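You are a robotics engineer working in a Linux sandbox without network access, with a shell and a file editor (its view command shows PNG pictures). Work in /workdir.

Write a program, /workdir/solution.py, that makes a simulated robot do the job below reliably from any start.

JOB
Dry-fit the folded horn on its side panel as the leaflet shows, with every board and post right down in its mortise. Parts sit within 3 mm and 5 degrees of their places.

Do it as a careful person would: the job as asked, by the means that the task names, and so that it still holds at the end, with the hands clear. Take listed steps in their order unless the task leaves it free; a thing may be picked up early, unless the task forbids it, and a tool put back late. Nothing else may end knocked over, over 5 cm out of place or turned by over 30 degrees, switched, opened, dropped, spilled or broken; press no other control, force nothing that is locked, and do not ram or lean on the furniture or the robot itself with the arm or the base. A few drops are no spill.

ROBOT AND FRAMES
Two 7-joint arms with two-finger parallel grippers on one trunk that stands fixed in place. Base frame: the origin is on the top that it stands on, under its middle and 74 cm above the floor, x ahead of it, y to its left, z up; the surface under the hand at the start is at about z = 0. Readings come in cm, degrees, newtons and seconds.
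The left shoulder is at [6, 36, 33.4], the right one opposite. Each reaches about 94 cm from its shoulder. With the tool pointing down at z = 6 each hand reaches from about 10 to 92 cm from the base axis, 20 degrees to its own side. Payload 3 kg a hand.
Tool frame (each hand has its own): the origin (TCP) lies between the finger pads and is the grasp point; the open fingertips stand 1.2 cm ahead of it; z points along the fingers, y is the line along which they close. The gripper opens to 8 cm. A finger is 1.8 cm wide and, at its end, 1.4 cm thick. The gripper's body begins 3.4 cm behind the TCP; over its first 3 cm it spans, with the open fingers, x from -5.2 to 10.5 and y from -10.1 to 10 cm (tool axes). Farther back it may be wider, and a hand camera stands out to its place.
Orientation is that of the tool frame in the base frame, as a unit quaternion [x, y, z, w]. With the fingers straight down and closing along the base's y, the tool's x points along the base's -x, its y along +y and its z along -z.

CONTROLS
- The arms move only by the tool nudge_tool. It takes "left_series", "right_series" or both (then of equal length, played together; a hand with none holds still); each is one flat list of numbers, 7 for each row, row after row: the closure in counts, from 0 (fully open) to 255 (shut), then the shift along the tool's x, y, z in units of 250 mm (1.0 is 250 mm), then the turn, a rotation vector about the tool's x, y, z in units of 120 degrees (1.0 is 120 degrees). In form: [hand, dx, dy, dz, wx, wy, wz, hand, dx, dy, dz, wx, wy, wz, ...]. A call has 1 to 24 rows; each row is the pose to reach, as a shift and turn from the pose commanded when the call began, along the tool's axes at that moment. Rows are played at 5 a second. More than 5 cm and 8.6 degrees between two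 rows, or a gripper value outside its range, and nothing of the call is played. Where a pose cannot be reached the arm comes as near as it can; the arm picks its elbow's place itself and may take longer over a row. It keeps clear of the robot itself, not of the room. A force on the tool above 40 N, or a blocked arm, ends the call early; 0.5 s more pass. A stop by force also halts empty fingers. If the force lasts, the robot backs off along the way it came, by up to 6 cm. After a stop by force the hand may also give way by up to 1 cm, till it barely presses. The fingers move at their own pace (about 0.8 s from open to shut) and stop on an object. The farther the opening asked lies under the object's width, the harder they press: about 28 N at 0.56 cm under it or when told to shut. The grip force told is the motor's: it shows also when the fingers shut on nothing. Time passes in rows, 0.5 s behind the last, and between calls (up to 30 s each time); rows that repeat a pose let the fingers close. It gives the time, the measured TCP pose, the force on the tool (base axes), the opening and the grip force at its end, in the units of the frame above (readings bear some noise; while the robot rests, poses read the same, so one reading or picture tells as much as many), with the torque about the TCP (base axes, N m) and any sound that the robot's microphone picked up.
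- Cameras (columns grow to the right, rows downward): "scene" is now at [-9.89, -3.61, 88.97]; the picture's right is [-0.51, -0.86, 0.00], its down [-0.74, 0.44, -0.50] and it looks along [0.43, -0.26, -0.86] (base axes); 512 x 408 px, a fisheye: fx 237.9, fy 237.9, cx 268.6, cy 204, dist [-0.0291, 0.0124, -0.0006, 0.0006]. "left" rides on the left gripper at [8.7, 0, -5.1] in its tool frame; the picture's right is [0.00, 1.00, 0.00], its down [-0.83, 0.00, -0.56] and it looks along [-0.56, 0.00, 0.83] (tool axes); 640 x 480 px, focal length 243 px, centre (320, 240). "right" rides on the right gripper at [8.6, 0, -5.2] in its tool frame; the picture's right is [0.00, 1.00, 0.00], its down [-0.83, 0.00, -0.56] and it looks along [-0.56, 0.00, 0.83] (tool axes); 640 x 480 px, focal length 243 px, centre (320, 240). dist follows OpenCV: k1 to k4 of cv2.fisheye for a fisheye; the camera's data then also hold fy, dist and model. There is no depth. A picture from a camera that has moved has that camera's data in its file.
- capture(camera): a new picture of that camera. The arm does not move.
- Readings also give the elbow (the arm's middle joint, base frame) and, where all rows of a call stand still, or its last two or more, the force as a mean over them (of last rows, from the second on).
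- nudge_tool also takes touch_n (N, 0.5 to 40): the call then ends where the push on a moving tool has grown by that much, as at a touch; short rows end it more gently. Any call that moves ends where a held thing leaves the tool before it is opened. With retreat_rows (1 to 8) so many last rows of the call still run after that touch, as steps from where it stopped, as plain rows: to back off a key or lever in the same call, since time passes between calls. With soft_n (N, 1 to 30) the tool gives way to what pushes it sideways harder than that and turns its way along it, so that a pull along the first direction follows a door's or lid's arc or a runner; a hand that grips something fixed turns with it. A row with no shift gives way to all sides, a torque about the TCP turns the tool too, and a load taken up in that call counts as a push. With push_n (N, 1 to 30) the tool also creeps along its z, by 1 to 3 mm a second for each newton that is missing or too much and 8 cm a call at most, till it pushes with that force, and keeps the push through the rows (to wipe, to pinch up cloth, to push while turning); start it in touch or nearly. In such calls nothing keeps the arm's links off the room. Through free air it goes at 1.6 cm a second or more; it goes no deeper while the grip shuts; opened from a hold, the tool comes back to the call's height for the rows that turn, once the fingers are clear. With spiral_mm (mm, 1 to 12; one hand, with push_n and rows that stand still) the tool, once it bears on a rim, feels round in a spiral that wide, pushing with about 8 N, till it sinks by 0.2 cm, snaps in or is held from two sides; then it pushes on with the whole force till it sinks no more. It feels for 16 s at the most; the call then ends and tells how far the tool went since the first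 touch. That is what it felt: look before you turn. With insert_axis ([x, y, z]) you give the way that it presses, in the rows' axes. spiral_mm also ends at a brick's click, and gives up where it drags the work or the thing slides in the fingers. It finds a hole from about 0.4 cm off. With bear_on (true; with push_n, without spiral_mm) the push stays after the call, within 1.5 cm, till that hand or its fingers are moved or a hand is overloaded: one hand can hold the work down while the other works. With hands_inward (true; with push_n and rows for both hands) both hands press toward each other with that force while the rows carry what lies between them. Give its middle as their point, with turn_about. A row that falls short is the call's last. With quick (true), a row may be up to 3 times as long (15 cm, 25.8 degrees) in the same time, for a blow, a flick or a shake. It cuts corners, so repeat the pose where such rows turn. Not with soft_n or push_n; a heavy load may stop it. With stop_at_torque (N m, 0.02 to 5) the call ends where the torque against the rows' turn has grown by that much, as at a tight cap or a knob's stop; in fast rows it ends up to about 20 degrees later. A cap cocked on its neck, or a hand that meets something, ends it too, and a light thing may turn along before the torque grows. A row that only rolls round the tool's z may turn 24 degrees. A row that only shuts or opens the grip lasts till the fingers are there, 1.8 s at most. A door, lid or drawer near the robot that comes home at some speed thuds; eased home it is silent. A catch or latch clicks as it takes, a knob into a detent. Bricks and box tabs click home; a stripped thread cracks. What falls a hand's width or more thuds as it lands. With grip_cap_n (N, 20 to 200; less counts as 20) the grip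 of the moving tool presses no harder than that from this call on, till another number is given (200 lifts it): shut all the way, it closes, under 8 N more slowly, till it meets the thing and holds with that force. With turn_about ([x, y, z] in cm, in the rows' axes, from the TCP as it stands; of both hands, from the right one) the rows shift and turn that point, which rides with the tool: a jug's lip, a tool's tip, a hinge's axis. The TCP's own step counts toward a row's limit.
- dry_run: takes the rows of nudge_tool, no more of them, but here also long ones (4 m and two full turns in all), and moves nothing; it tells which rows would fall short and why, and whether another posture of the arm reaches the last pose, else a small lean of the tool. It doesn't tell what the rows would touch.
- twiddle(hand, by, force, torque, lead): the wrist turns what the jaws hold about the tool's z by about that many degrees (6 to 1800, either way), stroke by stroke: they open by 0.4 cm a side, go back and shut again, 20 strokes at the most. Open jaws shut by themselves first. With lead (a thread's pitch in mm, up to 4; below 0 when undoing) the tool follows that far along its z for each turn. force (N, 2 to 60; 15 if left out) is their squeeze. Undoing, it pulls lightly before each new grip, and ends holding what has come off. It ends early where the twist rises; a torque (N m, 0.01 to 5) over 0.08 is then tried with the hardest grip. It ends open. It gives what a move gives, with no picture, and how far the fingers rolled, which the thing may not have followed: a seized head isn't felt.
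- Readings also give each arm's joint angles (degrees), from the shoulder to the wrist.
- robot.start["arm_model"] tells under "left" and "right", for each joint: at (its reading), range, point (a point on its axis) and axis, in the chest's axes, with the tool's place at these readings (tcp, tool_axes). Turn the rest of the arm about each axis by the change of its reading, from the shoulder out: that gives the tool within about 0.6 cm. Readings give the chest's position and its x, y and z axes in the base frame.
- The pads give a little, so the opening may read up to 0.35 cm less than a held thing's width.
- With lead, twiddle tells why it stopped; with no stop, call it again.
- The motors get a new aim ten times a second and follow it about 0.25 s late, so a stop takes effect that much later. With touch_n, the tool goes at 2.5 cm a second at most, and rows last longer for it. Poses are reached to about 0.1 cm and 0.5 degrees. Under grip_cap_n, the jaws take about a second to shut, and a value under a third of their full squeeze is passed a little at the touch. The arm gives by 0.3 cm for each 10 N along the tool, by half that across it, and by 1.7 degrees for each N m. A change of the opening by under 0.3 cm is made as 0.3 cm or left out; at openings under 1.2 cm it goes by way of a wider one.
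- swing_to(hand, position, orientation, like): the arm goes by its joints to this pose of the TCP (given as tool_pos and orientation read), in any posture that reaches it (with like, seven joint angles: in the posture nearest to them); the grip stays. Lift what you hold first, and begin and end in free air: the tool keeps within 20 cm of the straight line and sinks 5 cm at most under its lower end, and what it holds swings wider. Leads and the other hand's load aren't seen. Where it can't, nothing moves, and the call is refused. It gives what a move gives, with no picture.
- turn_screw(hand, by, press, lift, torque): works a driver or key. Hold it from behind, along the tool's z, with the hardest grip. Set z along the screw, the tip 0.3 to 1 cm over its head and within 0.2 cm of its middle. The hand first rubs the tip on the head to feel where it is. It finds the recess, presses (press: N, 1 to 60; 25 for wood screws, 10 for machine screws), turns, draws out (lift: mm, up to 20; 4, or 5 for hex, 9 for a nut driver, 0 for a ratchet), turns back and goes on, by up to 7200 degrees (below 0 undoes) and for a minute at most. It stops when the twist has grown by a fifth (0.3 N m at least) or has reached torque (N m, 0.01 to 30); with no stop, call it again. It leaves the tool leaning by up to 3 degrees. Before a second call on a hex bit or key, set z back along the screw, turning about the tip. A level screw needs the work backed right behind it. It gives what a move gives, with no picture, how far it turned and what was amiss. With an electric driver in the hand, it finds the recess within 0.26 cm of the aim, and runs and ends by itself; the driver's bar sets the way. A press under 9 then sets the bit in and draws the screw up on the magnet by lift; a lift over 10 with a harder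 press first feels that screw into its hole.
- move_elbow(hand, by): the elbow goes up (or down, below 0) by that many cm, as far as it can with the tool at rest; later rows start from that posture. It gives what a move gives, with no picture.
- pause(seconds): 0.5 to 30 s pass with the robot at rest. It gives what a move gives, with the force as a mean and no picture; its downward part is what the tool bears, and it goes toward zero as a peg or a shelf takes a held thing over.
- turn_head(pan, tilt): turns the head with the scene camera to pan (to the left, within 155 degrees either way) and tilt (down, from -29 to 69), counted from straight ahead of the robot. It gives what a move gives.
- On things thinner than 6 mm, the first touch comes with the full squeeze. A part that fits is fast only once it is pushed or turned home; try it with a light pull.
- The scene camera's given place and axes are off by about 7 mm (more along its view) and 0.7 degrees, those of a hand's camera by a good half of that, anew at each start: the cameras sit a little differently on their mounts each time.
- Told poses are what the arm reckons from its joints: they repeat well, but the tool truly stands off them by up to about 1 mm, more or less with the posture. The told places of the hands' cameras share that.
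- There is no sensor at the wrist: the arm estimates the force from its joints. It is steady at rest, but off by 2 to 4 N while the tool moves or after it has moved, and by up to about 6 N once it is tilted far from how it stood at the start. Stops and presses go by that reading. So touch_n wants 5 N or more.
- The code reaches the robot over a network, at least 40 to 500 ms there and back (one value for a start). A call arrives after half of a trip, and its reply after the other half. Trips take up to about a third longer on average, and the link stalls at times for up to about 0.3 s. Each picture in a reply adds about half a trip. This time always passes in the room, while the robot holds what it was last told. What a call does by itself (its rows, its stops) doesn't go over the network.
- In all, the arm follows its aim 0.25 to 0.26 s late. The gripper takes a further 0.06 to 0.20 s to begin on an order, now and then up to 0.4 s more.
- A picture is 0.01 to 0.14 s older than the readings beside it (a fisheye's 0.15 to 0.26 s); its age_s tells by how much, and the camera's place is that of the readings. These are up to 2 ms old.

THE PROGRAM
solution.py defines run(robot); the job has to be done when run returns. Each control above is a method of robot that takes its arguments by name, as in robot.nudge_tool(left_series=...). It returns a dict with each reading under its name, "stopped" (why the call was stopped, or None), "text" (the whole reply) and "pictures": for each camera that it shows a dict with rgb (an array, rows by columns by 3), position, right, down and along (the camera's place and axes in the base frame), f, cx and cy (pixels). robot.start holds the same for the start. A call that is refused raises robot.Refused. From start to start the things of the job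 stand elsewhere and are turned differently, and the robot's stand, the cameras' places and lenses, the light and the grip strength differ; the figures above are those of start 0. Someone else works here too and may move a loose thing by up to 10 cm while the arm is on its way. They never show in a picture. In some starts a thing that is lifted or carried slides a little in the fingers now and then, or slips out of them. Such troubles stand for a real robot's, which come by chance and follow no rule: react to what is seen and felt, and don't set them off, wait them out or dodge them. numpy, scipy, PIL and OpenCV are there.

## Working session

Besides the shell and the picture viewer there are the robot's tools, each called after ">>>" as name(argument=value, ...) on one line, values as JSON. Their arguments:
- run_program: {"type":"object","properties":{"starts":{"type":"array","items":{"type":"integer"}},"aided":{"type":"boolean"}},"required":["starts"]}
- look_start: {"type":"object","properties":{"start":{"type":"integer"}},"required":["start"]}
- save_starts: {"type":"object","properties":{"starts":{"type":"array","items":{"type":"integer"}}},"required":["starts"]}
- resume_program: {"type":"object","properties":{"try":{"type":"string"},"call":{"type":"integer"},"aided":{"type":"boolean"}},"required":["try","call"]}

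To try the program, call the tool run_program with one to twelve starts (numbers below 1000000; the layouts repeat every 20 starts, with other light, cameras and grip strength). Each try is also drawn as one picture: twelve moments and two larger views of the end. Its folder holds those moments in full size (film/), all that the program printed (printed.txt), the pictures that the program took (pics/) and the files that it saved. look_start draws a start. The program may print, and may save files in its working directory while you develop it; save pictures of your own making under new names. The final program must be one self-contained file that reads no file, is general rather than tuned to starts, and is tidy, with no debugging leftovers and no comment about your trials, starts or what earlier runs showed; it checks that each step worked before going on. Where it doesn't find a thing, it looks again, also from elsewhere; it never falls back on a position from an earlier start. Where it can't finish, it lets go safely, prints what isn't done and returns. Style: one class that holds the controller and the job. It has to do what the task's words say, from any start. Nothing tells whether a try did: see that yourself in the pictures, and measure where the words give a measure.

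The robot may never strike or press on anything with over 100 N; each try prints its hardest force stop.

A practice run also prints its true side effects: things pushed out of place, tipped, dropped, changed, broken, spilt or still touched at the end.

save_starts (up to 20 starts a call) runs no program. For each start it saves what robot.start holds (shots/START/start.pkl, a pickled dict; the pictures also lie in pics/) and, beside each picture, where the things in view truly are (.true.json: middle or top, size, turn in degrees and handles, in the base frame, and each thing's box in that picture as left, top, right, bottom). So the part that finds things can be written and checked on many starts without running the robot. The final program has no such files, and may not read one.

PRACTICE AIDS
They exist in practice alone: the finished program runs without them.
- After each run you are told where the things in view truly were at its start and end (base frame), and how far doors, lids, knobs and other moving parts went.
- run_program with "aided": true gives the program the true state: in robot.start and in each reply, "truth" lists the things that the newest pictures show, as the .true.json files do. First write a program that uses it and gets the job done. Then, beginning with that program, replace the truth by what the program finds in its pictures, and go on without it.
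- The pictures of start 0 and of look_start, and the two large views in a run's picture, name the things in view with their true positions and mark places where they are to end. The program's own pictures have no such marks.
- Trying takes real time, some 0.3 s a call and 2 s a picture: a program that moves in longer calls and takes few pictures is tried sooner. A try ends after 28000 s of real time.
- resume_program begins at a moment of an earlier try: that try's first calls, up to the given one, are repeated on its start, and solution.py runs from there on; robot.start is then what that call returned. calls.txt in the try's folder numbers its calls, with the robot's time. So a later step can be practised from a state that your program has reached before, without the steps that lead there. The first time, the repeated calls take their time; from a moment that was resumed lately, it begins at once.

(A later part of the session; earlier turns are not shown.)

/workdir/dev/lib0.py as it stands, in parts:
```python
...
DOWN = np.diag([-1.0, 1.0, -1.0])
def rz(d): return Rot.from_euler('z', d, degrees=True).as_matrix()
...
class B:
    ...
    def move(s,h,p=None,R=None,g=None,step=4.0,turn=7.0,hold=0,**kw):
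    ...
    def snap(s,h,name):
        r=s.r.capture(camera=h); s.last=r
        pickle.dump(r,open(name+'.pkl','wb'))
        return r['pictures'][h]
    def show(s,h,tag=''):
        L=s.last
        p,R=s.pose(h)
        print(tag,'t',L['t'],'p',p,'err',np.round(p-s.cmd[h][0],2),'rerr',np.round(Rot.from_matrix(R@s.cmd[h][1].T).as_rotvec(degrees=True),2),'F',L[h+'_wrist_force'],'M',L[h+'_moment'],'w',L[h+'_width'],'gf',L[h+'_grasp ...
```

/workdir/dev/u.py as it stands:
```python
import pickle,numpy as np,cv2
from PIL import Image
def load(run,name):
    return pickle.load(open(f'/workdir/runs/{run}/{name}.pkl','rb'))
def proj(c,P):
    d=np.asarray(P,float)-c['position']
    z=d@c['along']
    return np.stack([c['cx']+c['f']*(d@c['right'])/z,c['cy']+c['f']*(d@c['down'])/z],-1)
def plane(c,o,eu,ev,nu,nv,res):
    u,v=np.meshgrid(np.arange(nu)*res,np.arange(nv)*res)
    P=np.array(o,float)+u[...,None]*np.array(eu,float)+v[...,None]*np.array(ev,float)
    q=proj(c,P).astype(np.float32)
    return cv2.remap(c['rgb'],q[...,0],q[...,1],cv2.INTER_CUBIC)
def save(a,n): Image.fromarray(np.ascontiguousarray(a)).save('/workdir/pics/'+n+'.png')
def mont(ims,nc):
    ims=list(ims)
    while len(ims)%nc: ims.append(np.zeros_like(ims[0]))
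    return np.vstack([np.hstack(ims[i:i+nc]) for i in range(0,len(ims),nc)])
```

```bash
cd /workdir/dev; grep -v "^\[{" ../runs/004_start0/printed.txt | cut -c1-220; python3 -c "
from u import *
L=lambda n,h='right': load('004_start0',n)['pictures'][h]['rgb'][::-1,::-1]
save(mont([L('v00','left'),L('gl0','left'),L('gl180','left'),L('gl255','left'),L('gside','left'),L('gr255')],3),'a')
save(mont([L(n) for n in ('v01','v02','v04','pre','down','grip','up','hover','after')],3),'b')
"
```

```text
0 t 7.1 p [40.    2.18 29.33] err [ 0.   -0.06 -0.07] rerr [-0.08  0.06  0.15] F [-1.0, 1.6, -0.4] M [-0.21, 0.04, 0.31] w 8.01 gf 0.1 J [93.5, -27.3, -52.4, 152.8, 41.7, 18.7, -88.1]
g0 t 12.3 p [ 40.03 -20.01  25.97] err [ 0.03 -0.01 -0.03] rerr [0. 0. 0.] F [0.8, 1.5, -0.5] M [-0.14, 0.09, 0.03] w 8.01 gf 0.0 J [25.8, -24.6, -0.7, 155.5, -0.4, 49.1, -64.6]
g100 t 14.7 p [ 40.03 -20.01  25.97] err [ 0.03 -0.01 -0.03] rerr [0. 0. 0.] F [0.7, 1.5, -0.5] M [-0.13, 0.08, 0.04] w 4.89 gf 0.1 J [25.8, -24.6, -0.7, 155.5, -0.4, 49.1, -64.6]
g160 t 16.7 p [ 40.03 -20.01  25.97] err [ 0.03 -0.01 -0.03] rerr [0. 0. 0.] F [0.7, 1.4, -0.5] M [-0.12, 0.08, 0.03] w 3.0 gf 0.1 J [25.8, -24.6, -0.7, 155.5, -0.4, 49.1, -64.6]
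g180 t 18.6 p [ 40.03 -20.01  25.97] err [ 0.03 -0.01 -0.03] rerr [0. 0. 0.] F [0.7, 1.5, -0.6] M [-0.12, 0.08, 0.02] w 2.4 gf 0.0 J [25.8, -24.6, -0.7, 155.5, -0.4, 49.1, -64.6]
g200 t 20.8 p [ 40.03 -20.01  25.97] err [ 0.03 -0.01 -0.03] rerr [0. 0. 0.] F [0.8, 1.6, -0.5] M [-0.12, 0.09, 0.02] w 1.71 gf 0.0 J [25.8, -24.6, -0.7, 155.5, -0.4, 49.1, -64.6]
g220 t 22.8 p [ 40.03 -20.01  25.96] err [ 0.03 -0.01 -0.04] rerr [0. 0. 0.] F [0.7, 1.6, -0.6] M [-0.15, 0.1, 0.03] w 1.11 gf 0.0 J [25.8, -24.6, -0.7, 155.5, -0.4, 49.1, -64.6]
g255 t 24.8 p [ 40.03 -20.01  25.96] err [ 0.03 -0.01 -0.04] rerr [0. 0. 0.] F [0.6, 1.6, -0.5] M [-0.14, 0.06, 0.04] w 0.0 gf 21.8 J [25.8, -24.6, -0.7, 155.5, -0.4, 49.1, -64.6]
1 t 35.8 p [ 42.86 -18.09   3.17] err [ 0.01 -0.09 -0.03] rerr [ 0.11 -0.09 -0.03] F [0.5, 1.3, 0.9] M [-0.07, 0.09, 0.22] w 7.95 gf 0.1 J [8.7, 26.5, 12.7, 133.0, 6.6, 49.1, 16.0]
2 t 37.0 p [ 47.87 -18.07   3.2 ] err [ 0.02 -0.07  0.  ] rerr [0.14 0.02 0.08] F [-1.3, 1.7, -0.1] M [-0.18, -0.03, 0.25] w 7.95 gf 0.0 J [8.5, 31.4, 11.2, 123.2, 4.8, 54.4, 15.8]
3 t 38.5 p [ 37.86 -18.09   3.12] err [ 0.01 -0.09 -0.08] rerr [ 0.11 -0.09 -0.03] F [0.6, 3.3, -0.1] M [-0.21, 0.14, 0.31] w 7.95 gf 0.1 J [9.2, 22.3, 14.6, 141.9, 9.1, 44.4, 16.0]
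4 t 40.0 p [ 40.84 -29.05   3.17] err [-0.01 -0.05 -0.03] rerr [ 0.22  0.02 -0.06] F [-0.4, 3.7, -0.1] M [-0.34, 0.02, 0.34] w 7.95 gf 0.0 J [1.9, 21.4, 7.0, 142.0, 2.9, 46.4, 6.5]
5 t 41.6 p [ 48.87 -29.     5.24] err [0.02 0.   0.04] rerr [ 0.11  0.02 -0.03] F [-0.9, 0.5, -1.2] M [-0.09, -0.05, 0.11] w 7.95 gf 0.0 J [1.8, 26.4, 5.9, 127.0, 1.6, 56.5, 6.6]
6 t 43.5 p [ 44.44 -18.85  12.21] err [-0.02 -0.    0.04] rerr [-0.07 -0.1   0.15] F [1.3, 0.8, -0.4] M [-0.06, 0.09, 0.11] w 7.95 gf 0.1 J [10.1, 10.5, 14.4, 138.1, -5.9, 51.7, -1.0]
7 t 46.4 p [ 43.85 -26.07  12.18] err [ 0.02 -0.02  0.01] rerr [ 0.02 -0.14 -0.05] F [1.1, 1.1, 1.0] M [-0.06, 0.19, 0.18] w 7.95 gf 0.0 J [2.9, 3.8, 7.3, 148.6, 22.1, 42.7, 32.0]
8 t 48.9 p [ 39.07 -28.35  16.15] err [ 0.07 -0.05 -0.02] rerr [ 0.12 -0.21 -0.2 ] F [2.1, 0.5, -0.2] M [0.1, 0.19, 0.13] w 7.95 gf 0.1 J [2.0, -16.3, 7.7, 166.1, 42.3, 33.7, 63.2]
9 t 55.5 p [ 39.04 -15.71  16.12] err [ 0.04 -0.01 -0.05] rerr [-0.04 -0.16  0.03] F [1.5, 0.8, 0.0] M [-0.09, -0.04, 0.09] w 7.95 gf 0.1 J [17.7, -3.3, 19.2, 149.6, -20.3, 47.6, -37.6]
10 t 59.0 p [ 43.32 -22.05  22.16] err [ 0.02 -0.05 -0.01] rerr [ 0.   -0.08  0.  ] F [0.2, 0.6, -0.9] M [-0.02, 0.13, 0.02] w 7.95 gf 0.0 J [7.8, -5.7, 10.2, 140.2, 7.7, 64.6, 13.3]
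11 t 61.3 p [42.6   1.98 19.59] err [ 0.   -0.02 -0.06] rerr [-0.14 -0.04 -0.09] F [0.1, -1.3, 0.7] M [0.13, 0.01, 0.06] w 7.95 gf 0.0 J [21.2, 17.9, 20.9, 115.7, 11.0, 66.8, 36.3]
12 t 63.0 p [40.64  6.   16.81] err [0.04 0.   0.01] rerr [ 0.23 -0.    0.11] F [1.0, 0.2, 0.8] M [0.0, 0.12, 0.14] w 7.95 gf 0.1 J [31.2, 13.8, 19.2, 128.2, -7.0, 38.8, 55.2]
down t 68.0 p [39.02  4.15  8.27] err [ 0.02 -0.05 -0.03] rerr [0.23 0.11 0.11] F [0.4, -1.0, 1.3] M [0.21, -0.09, 0.22] w 2.4 gf 0.0 J [33.4, 21.9, 15.7, 133.0, -12.8, 26.3, 59.4]
grip t 70.3 p [39.02  4.15  8.28] err [ 0.02 -0.05 -0.02] rerr [0.23 0.   0.11] F [0.2, -0.7, 1.3] M [0.23, -0.13, 0.22] w 0.87 gf 27.9 J [33.4, 21.9, 15.7, 133.0, -12.8, 26.3, 59.5]
up1 t 72.1 p [39.    4.17  9.3 ] err [ 0.   -0.03  0.  ] rerr [0.23 0.11 0.11] F [1.4, -0.1, -2.4] M [0.11, 0.19, 0.14] w 0.87 gf 28.0 J [33.0, 20.4, 16.3, 133.2, -11.9, 27.6, 58.8]
up2 t 74.1 p [39.02  4.19 18.99] err [ 0.02 -0.01 -0.01] rerr [0.23 0.11 0.11] F [0.6, 1.2, -2.6] M [0.01, 0.13, -0.01] w 0.87 gf 28.0 J [30.4, 7.7, 20.1, 132.7, -3.9, 40.1, 53.2]
over t 76.4 p [ 37.85 -16.04  18.94] err [ 0.   -0.04 -0.06] rerr [0.11 0.11 0.11] F [1.1, 0.1, -0.4] M [0.1, 0.16, 0.09] w 0.87 gf 28.1 J [22.2, -15.4, 10.7, 159.5, 5.1, 35.7, 28.2]
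hover t 78.5 p [ 37.87 -16.04   9.78] err [ 0.02 -0.04 -0.02] rerr [0.23 0.   0.11] F [1.9, -0.4, 0.6] M [0.14, 0.23, 0.15] w 0.87 gf 27.8 J [20.4, 2.2, 11.4, 160.5, -0.9, 17.3, 32.5]
z9.4 t 79.8 p [ 37.86 -16.     9.37] err [ 0.01  0.   -0.03] rerr [0.23 0.11 0.11] F [1.1, 0.2, 1.1] M [0.05, 0.01, 0.06] w 0.87 gf 28.8 J [20.4, 3.1, 11.2, 160.4, -1.6, 16.5, 33.0]
z9.2 t 80.9 p [ 37.87 -16.02   9.18] err [ 0.02 -0.02 -0.02] rerr [0.23 0.   0.11] F [0.6, 0.8, 0.6] M [0.09, 0.14, 0.02] w 0.87 gf 28.0 J [20.4, 3.6, 11.2, 160.3, -1.9, 16.2, 33.2]
z9.0 t 82.1 p [ 37.89 -16.04   8.96] err [ 0.04 -0.04 -0.04] rerr [0.11 0.   0.11] F [0.5, 1.1, 0.4] M [-0.17, 0.0, 0.02] w 0.87 gf 27.8 J [20.4, 4.0, 11.0, 160.3, -2.4, 15.7, 33.7]
z8.8 t 83.3 p [ 37.87 -16.05   8.77] err [ 0.02 -0.05 -0.03] rerr [0.11 0.11 0.11] F [0.6, 0.6, -0.4] M [-0.04, 0.14, 0.22] w 0.87 gf 27.1 J [20.4, 4.4, 10.9, 160.2, -2.6, 15.4, 33.7]
z8.6 t 84.5 p [ 37.88 -16.06   8.6 ] err [ 0.03 -0.06  0.  ] rerr [0.23 0.11 0.11] F [0.3, 0.0, -0.2] M [-0.06, 0.05, 0.19] w 0.87 gf 28.6 J [20.4, 4.8, 10.8, 160.2, -2.8, 15.1, 33.8]
z8.4 t 85.6 p [ 37.88 -16.04   8.6 ] err [ 0.03 -0.04  0.2 ] rerr [0.11 0.11 0.11] F [-1.3, -0.8, 6.0] M [-0.13, 0.0, 0.21] w 0.87 gf 27.8 J [20.5, 4.9, 10.8, 160.1, -3.1, 15.1, 34.1]
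z8.2 t 86.8 p [ 37.89 -16.02   8.6 ] err [ 0.04 -0.02  0.4 ] rerr [0.   0.   0.11] F [-3.1, -1.3, 12.5] M [-0.15, 0.26, 0.15] w 0.87 gf 27.8 J [20.5, 4.9, 10.7, 160.1, -3.3, 15.1, 34.3]
open t 90.0 p [ 37.9  -16.03   8.6 ] err [ 0.05 -0.03  0.  ] rerr [0.11 0.   0.11] F [0.3, 0.0, 0.7] M [-0.05, 0.07, 0.19] w 2.37 gf 0.1 J [20.5, 4.9, 10.8, 160.1, -3.0, 15.1, 34.0]
```

View /workdir/pics/a.png

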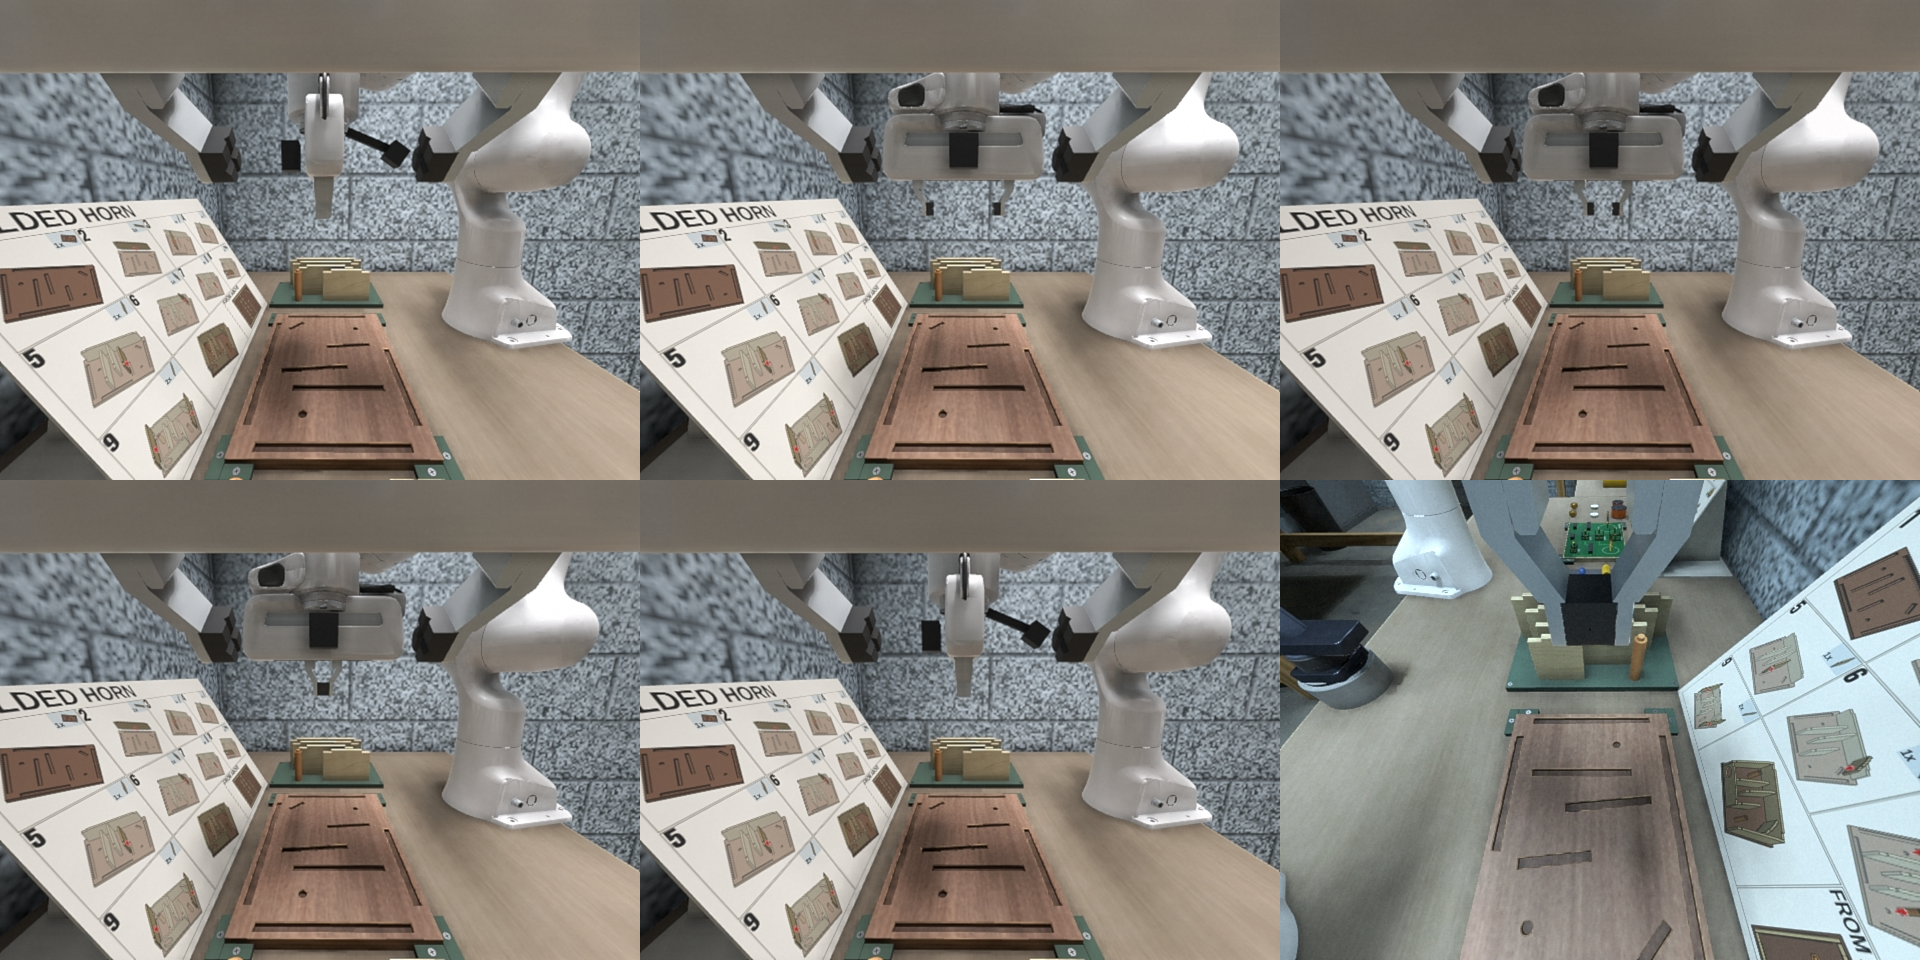

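View /workdir/pics/b.png

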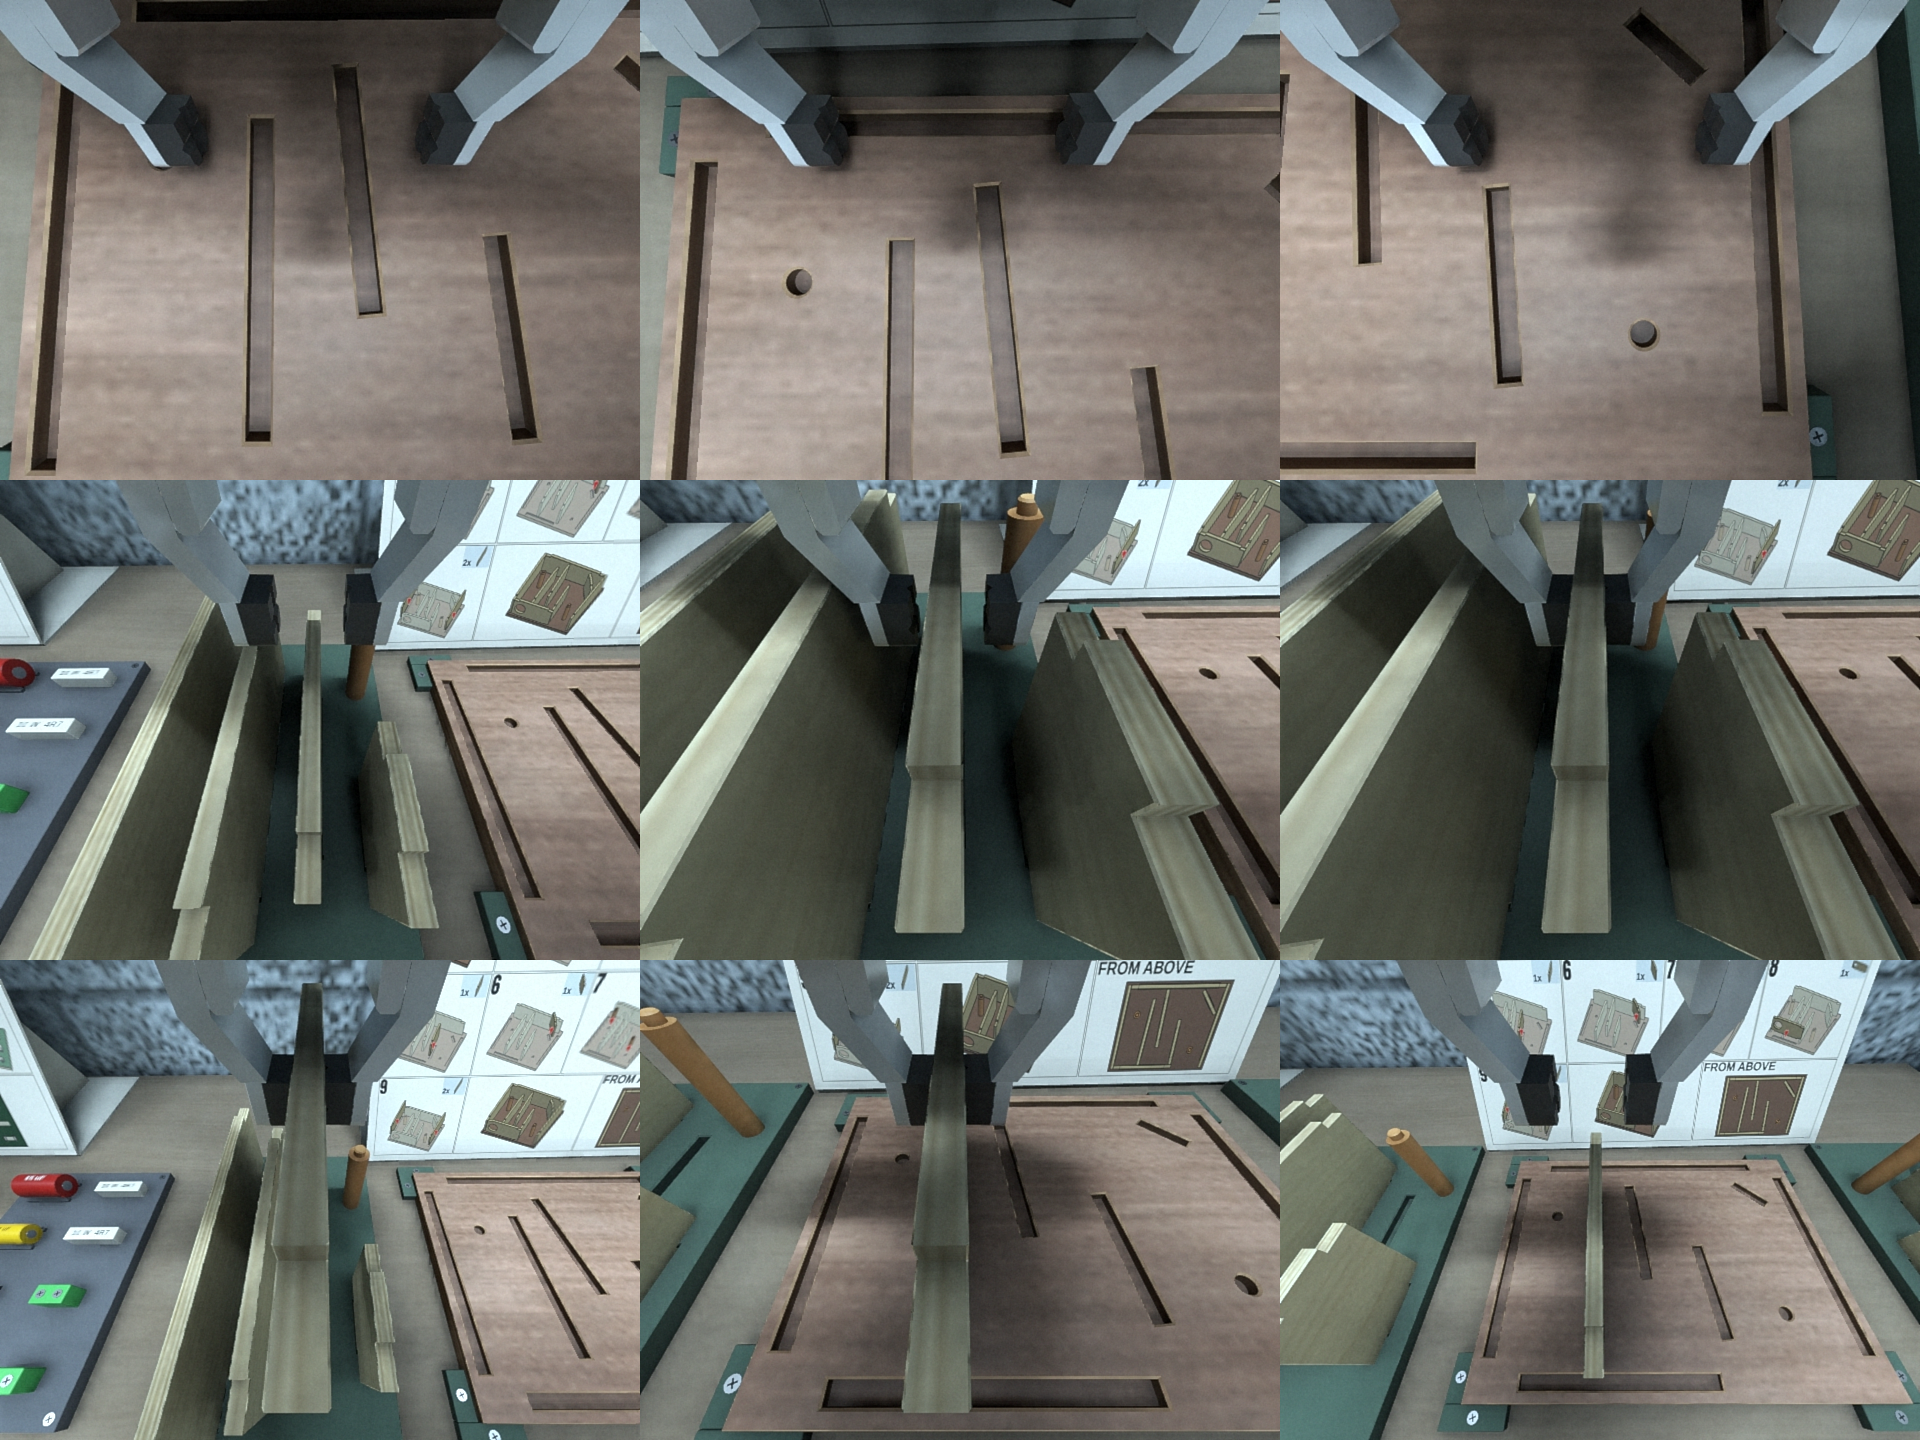

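```bash
cd /workdir; sed -n 52,72p runs/004_start0/calls.txt; cat > dev/exp3.py <<'EOF'
def run(robot):
    b=B(robot); h='right'; b.grip[h]=255
    b.move(h,None,DOWN)
    b.show(h,'start')
    def trial(dx,dy,yaw=0):
        b.move(h,[37.85+dx,-16+dy,9.6],rz(yaw)@DOWN,hold=1); b.show(h,f'hover {dx} {dy} {yaw}')
        b.move(h,[37.85+dx,-16+dy,8.7],step=.15,hold=2); b.show(h,'   down')
        b.move(h,[37.85+dx,-16+dy,9.6],step=.3)
    for d in (0.05,0.1,0.15,0.2,0.25,0.3,-0.05,-0.1,-0.15,-0.2,-0.25,-.3): trial(0,d)
    for d in (0.1,0.15,0.2,0.25,0.3,-0.1,-0.15,-0.2,-0.25,-.3): trial(d,0)
    for d in (1,2,3,-1,-2,-3): trial(0,0,d)
    trial(0,0)
    b.snap(h,'end')
EOF
cat dev/lib0.py dev/exp3.py > solution.py
```

```text
52 70.3 s nudge_tool
53 70.3 s capture
54 72.1 s nudge_tool
55 74.1 s nudge_tool
56 74.2 s capture
57 76.4 s nudge_tool
58 76.5 s capture
59 78.5 s nudge_tool
60 78.5 s capture
61 79.8 s nudge_tool
62 80.9 s nudge_tool
63 82.1 s nudge_tool
64 83.3 s nudge_tool
65 84.5 s nudge_tool
66 85.6 s nudge_tool
67 86.8 s nudge_tool
68 86.9 s capture
69 88.1 s nudge_tool
70 90.0 s nudge_tool
71 91.4 s nudge_tool
72 91.5 s capture
```

>>> resume_program(try="004_start0", call=59, aided=true)

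```text
start 0: the program ran to its end; ended at 216 s after 89 calls; force stops 0; side effects: horn chamber is still touched; picture: runs/005_start0/film.png
truly, at the start (base frame, cm): spine board middle [39.0, 11.4, 5.0], turned 0.0 degrees; long divider middle [39.0, 4.2, 5.0], turned 0.0 degrees; medium divider middle [39.0, -48.2, 5.0], turned 0.0 degrees; short divider middle [34.0, -44.6, 5.0], turned 0.0 degrees; deflector board middle [34.0, 0.6, 5.0], turned 0.0 degrees; baffle board middle [39.0, -51.8, 5.0], turned 0.0 degrees; end board middle [39.0, 7.8, 5.0], turned 0.0 degrees; end board middle [39.0, -55.4, 5.0], turned 0.0 degrees; beech brace post middle [46.0, 0.6, 5.0], turned 90.0 degrees; beech brace post middle [46.0, -44.6, 5.0], turned 90.0 degrees; leaflet middle [62.9, -22.7, 13.3], turned -89.0 degrees; ceramic resistor middle [47.5, 26.0, 1.5], turned -90.0 degrees; mortised side panel middle [39.0, -22.0, 0.8], turned -90.0 degrees; ceramic resistor middle [41.8, 26.0, 1.5], turned -90.0 degrees; terminal plug middle [36.1, 26.0, 1.7], turned -90.0 degrees; red capacitor middle [47.6, 34.0, 2.5], turned -90.0 degrees
truly, at the end (base frame, cm): spine board middle [39.0, 11.4, 5.0], turned 0.0 degrees; long divider middle [37.9, -16.0, 6.0], turned 0.0 degrees; medium divider middle [39.0, -48.2, 5.0], turned 0.0 degrees; short divider middle [34.0, -44.6, 5.0], turned 0.0 degrees; deflector board middle [34.0, 0.6, 5.0], turned 0.0 degrees; baffle board middle [39.0, -51.8, 5.0], turned 0.0 degrees; end board middle [39.0, 7.8, 5.0], turned 0.0 degrees; end board middle [39.0, -55.4, 5.0], turned 0.0 degrees; beech brace post middle [46.0, 0.6, 5.0], turned 90.0 degrees; mortised side panel middle [39.0, -22.0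, 0.8], turned -90.0 degrees; leaflet middle [62.9, -22.7, 13.3], turned -89.0 degrees; yellow capacitor middle [41.8, 34.0, 2.2], turned -90.0 degrees; red capacitor middle [47.6, 34.0, 2.5], turned -90.0 degrees; ceramic resistor middle [41.8, 26.0, 1.5], turned -90.0 degrees; terminal plug middle [36.1, 26.0, 1.7], turned -90.0 degrees; ceramic resistor middle [47.5, 26.0, 1.5], turned -90.0 degrees
  down t 186.3 p [ 37.79 -15.94   9.4 ] err [-0.06  0.06  0.7 ] rerr [-0.23 -0.35 -0.08] F [-9.6, -1.4, 19.1] M [0.03, -0.1, 0.09] w 0.87 gf 28.1 J [20.1, 3.1, 11.5, 160.5, -3.7, 16.3, 34.2]
hover 0 0 2 t 188.6 p [ 37.91 -16.     9.63] err [0.06 0.   0.03] rerr [ 0.    0.   -0.05] F [0.3, 0.9, 0.0] M [0.08, 0.1, 0.06] w 0.87 gf 27.2 J [19.7, 2.6, 11.9, 160.3, -2.0, 17.1, 31.6]
   down t 191.0 p [ 37.88 -15.98   9.35] err [0.03 0.02 0.65] rerr [-0.22 -0.46 -0.74] F [-6.3, -0.9, 16.5] M [-0.07, -0.07, -0.33] w 0.87 gf 27.3 J [20.0, 3.2, 11.5, 160.4, -3.7, 16.3, 33.7]
hover 0 0 3 t 193.3 p [ 37.88 -15.97   9.64] err [0.03 0.03 0.04] rerr [-0.12  0.11 -0.25] F [1.0, 1.8, -0.2] M [0.32, 0.06, -0.02] w 0.87 gf 28.3 J [19.7, 2.6, 12.0, 160.2, -1.9, 17.4, 30.8]
   down t 195.7 p [ 38.02 -15.93   9.54] err [0.17 0.07 0.84] rerr [ 0.01 -0.34  0.09] F [-0.5, -0.7, 21.4] M [0.16, 0.07, 0.02] w 0.87 gf 28.2 J [19.5, 3.0, 12.0, 160.2, -2.7, 16.6, 30.9]
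hover 0 0 -1 t 198.0 p [ 37.87 -16.     9.58] err [ 0.02  0.   -0.02] rerr [-0.34  0.    0.08] F [0.4, 0.8, 0.4] M [-0.09, 0.04, 0.13] w 0.87 gf 28.2 J [19.9, 2.7, 11.7, 160.2, -2.9, 17.4, 35.3]
   down t 200.4 p [ 37.75 -16.     9.34] err [-0.1   0.    0.64] rerr [-0.46 -0.34  0.31] F [-9.3, 0.1, 16.9] M [-0.02, -0.18, 0.25] w 0.87 gf 28.2 J [20.0, 3.1, 11.5, 160.4, -4.0, 16.5, 36.0]
hover 0 0 -2 t 202.7 p [ 37.91 -16.03   9.61] err [ 0.06 -0.03  0.01] rerr [-0.46 -0.11  0.05] F [0.8, 0.2, 0.2] M [-0.22, 0.13, 0.18] w 0.87 gf 27.8 J [19.9, 2.7, 11.6, 160.2, -3.0, 17.3, 36.5]
   down t 205.1 p [ 37.87 -15.97   9.45] err [0.02 0.03 0.75] rerr [-0.47 -0.56  0.17] F [-4.3, -1.2, 19.8] M [-0.19, -0.02, 0.21] w 0.87 gf 27.9 J [20.2, 3.0, 11.3, 160.3, -4.6, 16.5, 37.7]
hover 0 0 -3 t 207.4 p [ 37.88 -16.02   9.65] err [ 0.03 -0.02  0.05] rerr [-0.34  0.01  0.02] F [0.9, -1.0, -1.0] M [0.16, 0.16, -0.03] w 0.87 gf 27.9 J [19.9, 2.6, 11.7, 160.2, -2.6, 17.5, 37.1]
   down t 209.8 p [ 37.97 -15.97   9.51] err [0.12 0.03 0.81] rerr [-0.46 -0.22  0.02] F [-2.4, -1.9, 22.4] M [-0.05, 0.3, 0.16] w 0.87 gf 27.9 J [20.0, 3.0, 11.5, 160.0, -3.8, 17.2, 38.1]
hover 0 0 0 t 212.2 p [ 37.9  -16.02   9.56] err [ 0.05 -0.02 -0.04] rerr [-0.34 -0.   -0.23] F [-0.1, 0.9, -1.1] M [-0.06, -0.02, 0.01] w 0.87 gf 27.7 J [19.7, 2.7, 11.8, 160.3, -2.7, 17.2, 34.4]
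   down t 214.5 p [ 37.85 -16.01   8.95] err [ 0.   -0.01  0.25] rerr [-0.34 -0.   -0.23] F [-2.0, 0.1, 8.4] M [-0.09, 0.2, 0.08] w 0.87 gf 28.1 J [19.8, 4.1, 11.6, 160.1, -3.7, 16.1, 35.1]
```

```bash
cd /workdir; cut -c1-150 runs/005_start0/printed.txt | awk '{ $0=$0 } /hover/{printf "%s %s %s | ", $2,$3,$4; getline; print}' | cut -c1-140
```

```text
0 0.05 0 |    down t 82.6 p [ 37.84 -15.97   8.72] err [-0.01 -0.02  0.02] rerr [-0.23 -0.11  0.  ] F [0.8, 1.9, 0.5] M [0.0, -0.04, 0.08] w
0 0.1 0 |    down t 87.3 p [ 37.88 -15.96   8.76] err [ 0.03 -0.06  0.06] rerr [-0.34 -0.11  0.  ] F [0.2, 0.3, 1.6] M [-0.14, 0.06, 0.01] w
0 0.15 0 |    down t 92.0 p [ 37.85 -15.92   8.8 ] err [ 0.   -0.07  0.1 ] rerr [-0.34 -0.11  0.  ] F [2.2, 1.1, 0.6] M [-0.29, 0.24, 0.2] w
0 0.2 0 |    down t 96.8 p [ 37.83 -15.86   8.77] err [-0.02 -0.06  0.07] rerr [-0.46 -0.23 -0.  ] F [2.9, -0.7, 1.0] M [-0.1, 0.07, 0.07] w
0 0.25 0 |    down t 101.5 p [ 37.87 -15.85   8.77] err [ 0.02 -0.1   0.07] rerr [-0.34 -0.11  0.  ] F [-0.2, -0.9, 1.3] M [-0.3, 0.08, 0.19
0 0.3 0 |    down t 106.2 p [ 37.86 -15.79   8.8 ] err [ 0.01 -0.09  0.1 ] rerr [-0.69 -0.11  0.  ] F [1.9, -1.2, 4.0] M [-0.41, 0.17, 0.13]
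0 -0.05 0 |    down t 110.9 p [ 37.85 -16.07   8.7 ] err [ 0.   -0.02  0.  ] rerr [-0.   -0.11  0.  ] F [1.4, 2.3, 0.4] M [0.12, 0.0, 0.21] 
0 -0.1 0 |    down t 115.6 p [ 37.87 -16.08   8.72] err [0.02 0.02 0.02] rerr [ 0.11 -0.11  0.  ] F [1.2, 3.3, 2.0] M [0.11, 0.03, 0.22] w 0
0 -0.15 0 |    down t 120.3 p [ 37.86 -16.13   8.79] err [0.01 0.02 0.09] rerr [ 0.23 -0.23  0.  ] F [0.9, 3.6, 1.2] M [0.14, -0.01, 0.19] w
0 -0.2 0 |    down t 125.0 p [ 37.86 -16.17   8.73] err [0.01 0.03 0.03] rerr [ 0.11 -0.11  0.  ] F [0.5, 2.4, 3.1] M [0.24, 0.21, 0.04] w 0
0 -0.25 0 |    down t 129.7 p [ 37.88 -16.21   8.77] err [0.03 0.04 0.07] rerr [ 0.23 -0.23  0.  ] F [0.8, 3.3, 1.5] M [0.23, 0.11, 0.09] w 
0 -0.3 0 |    down t 134.4 p [ 37.88 -16.23   8.77] err [0.03 0.07 0.07] rerr [ 0.34 -0.11  0.  ] F [-0.4, 3.3, 1.2] M [0.44, 0.04, 0.1] w 0
0.1 0 0 |    down t 139.1 p [ 37.92 -16.06   8.71] err [-0.03 -0.06  0.01] rerr [-0.23 -0.11  0.  ] F [1.8, 0.3, 1.9] M [0.04, 0.18, 0.24] w
0.15 0 0 |    down t 143.8 p [ 37.93 -16.04   8.95] err [-0.07 -0.04  0.25] rerr [-0.34 -0.46  0.11] F [-3.5, -1.4, 7.4] M [-0.17, 0.01, 0.2
0.2 0 0 |    down t 148.6 p [ 38.   -15.99   9.08] err [-0.05  0.01  0.38] rerr [-0.23 -0.46  0.  ] F [-4.0, -1.0, 10.0] M [0.0, -0.09, 0.11
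0.25 0 0 |    down t 153.3 p [ 38.15 -15.98   9.08] err [0.05 0.02 0.38] rerr [-0.23 -0.69  0.11] F [-4.3, -0.1, 11.3] M [-0.08, -0.29, -0.0
0.3 0 0 |    down t 158.0 p [ 38.19 -16.02   9.08] err [ 0.04 -0.02  0.38] rerr [-0.23 -0.57  0.  ] F [-0.5, -1.2, 7.1] M [0.07, -0.18, 0.14
-0.1 0 0 |    down t 162.7 p [ 37.79 -15.98   9.03] err [0.04 0.02 0.33] rerr [-0.34 -0.23  0.  ] F [-1.0, -2.8, 10.5] M [0.1, 0.13, 0.17] w
-0.15 0 0 |    down t 167.4 p [ 37.76 -15.99   9.05] err [0.06 0.01 0.35] rerr [-0.34 -0.23  0.  ] F [-0.3, -0.6, 9.2] M [-0.09, 0.32, 0.01]
-0.2 0 0 |    down t 172.1 p [ 37.7  -15.99   9.05] err [0.05 0.01 0.35] rerr [-0.34 -0.23  0.  ] F [-0.5, -1.2, 9.9] M [-0.01, 0.22, 0.1] w
-0.25 0 0 |    down t 176.8 p [ 37.68 -16.     9.04] err [0.08 0.   0.34] rerr [-0.23 -0.23  0.11] F [2.8, 0.2, 9.1] M [-0.13, 0.1, 0.04] w 
-0.3 0 0 |    down t 181.6 p [ 37.68 -16.01   9.05] err [ 0.13 -0.01  0.35] rerr [-0.23 -0.    0.  ] F [1.8, -0.6, 7.1] M [-0.16, 0.17, 0.09
0 0 1 |    down t 186.3 p [ 37.79 -15.94   9.4 ] err [-0.06  0.06  0.7 ] rerr [-0.23 -0.35 -0.08] F [-9.6, -1.4, 19.1] M [0.03, -0.1, 0.09] 
0 0 2 |    down t 191.0 p [ 37.88 -15.98   9.35] err [0.03 0.02 0.65] rerr [-0.22 -0.46 -0.74] F [-6.3, -0.9, 16.5] M [-0.07, -0.07, -0.33] 
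0 0 3 |    down t 195.7 p [ 38.02 -15.93   9.54] err [0.17 0.07 0.84] rerr [ 0.01 -0.34  0.09] F [-0.5, -0.7, 21.4] M [0.16, 0.07, 0.02] w 0
0 0 -1 |    down t 200.4 p [ 37.75 -16.     9.34] err [-0.1   0.    0.64] rerr [-0.46 -0.34  0.31] F [-9.3, 0.1, 16.9] M [-0.02, -0.18, 0.25
0 0 -2 |    down t 205.1 p [ 37.87 -15.97   9.45] err [0.02 0.03 0.75] rerr [-0.47 -0.56  0.17] F [-4.3, -1.2, 19.8] M [-0.19, -0.02, 0.21] 
0 0 -3 |    down t 209.8 p [ 37.97 -15.97   9.51] err [0.12 0.03 0.81] rerr [-0.46 -0.22  0.02] F [-2.4, -1.9, 22.4] M [-0.05, 0.3, 0.16] w 
0 0 0 |    down t 214.5 p [ 37.85 -16.01   8.95] err [ 0.   -0.01  0.25] rerr [-0.34 -0.   -0.23] F [-2.0, 0.1, 8.4] M [-0.09, 0.2, 0.08] w 
```

```bash
cd /workdir/dev; python3 -c "
from u import *
L=lambda n,h='right',r='004_start0': load(r,n)['pictures'][h]['rgb'][::-1,::-1]
def crop(im,x0,y0,w,h,s):
    return cv2.resize(np.ascontiguousarray(im[y0:y0+h,x0:x0+w]),None,fx=s,fy=s,interpolation=cv2.INTER_CUBIC)
save(mont([crop(L('v02'),230,170,160,120,5),crop(L('v04'),190,300,200,150,4),crop(L('down'),240,240,160,120,5),crop(L('gside','left'),260,80,200,150,4),crop(L('v13',r='003_start0'),180,80,267,200,3)[:600,:800],crop(L('end',r='005_start0'),0,0,640,480,1.25)],2),'a')
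"
```

```text
(no output)
```

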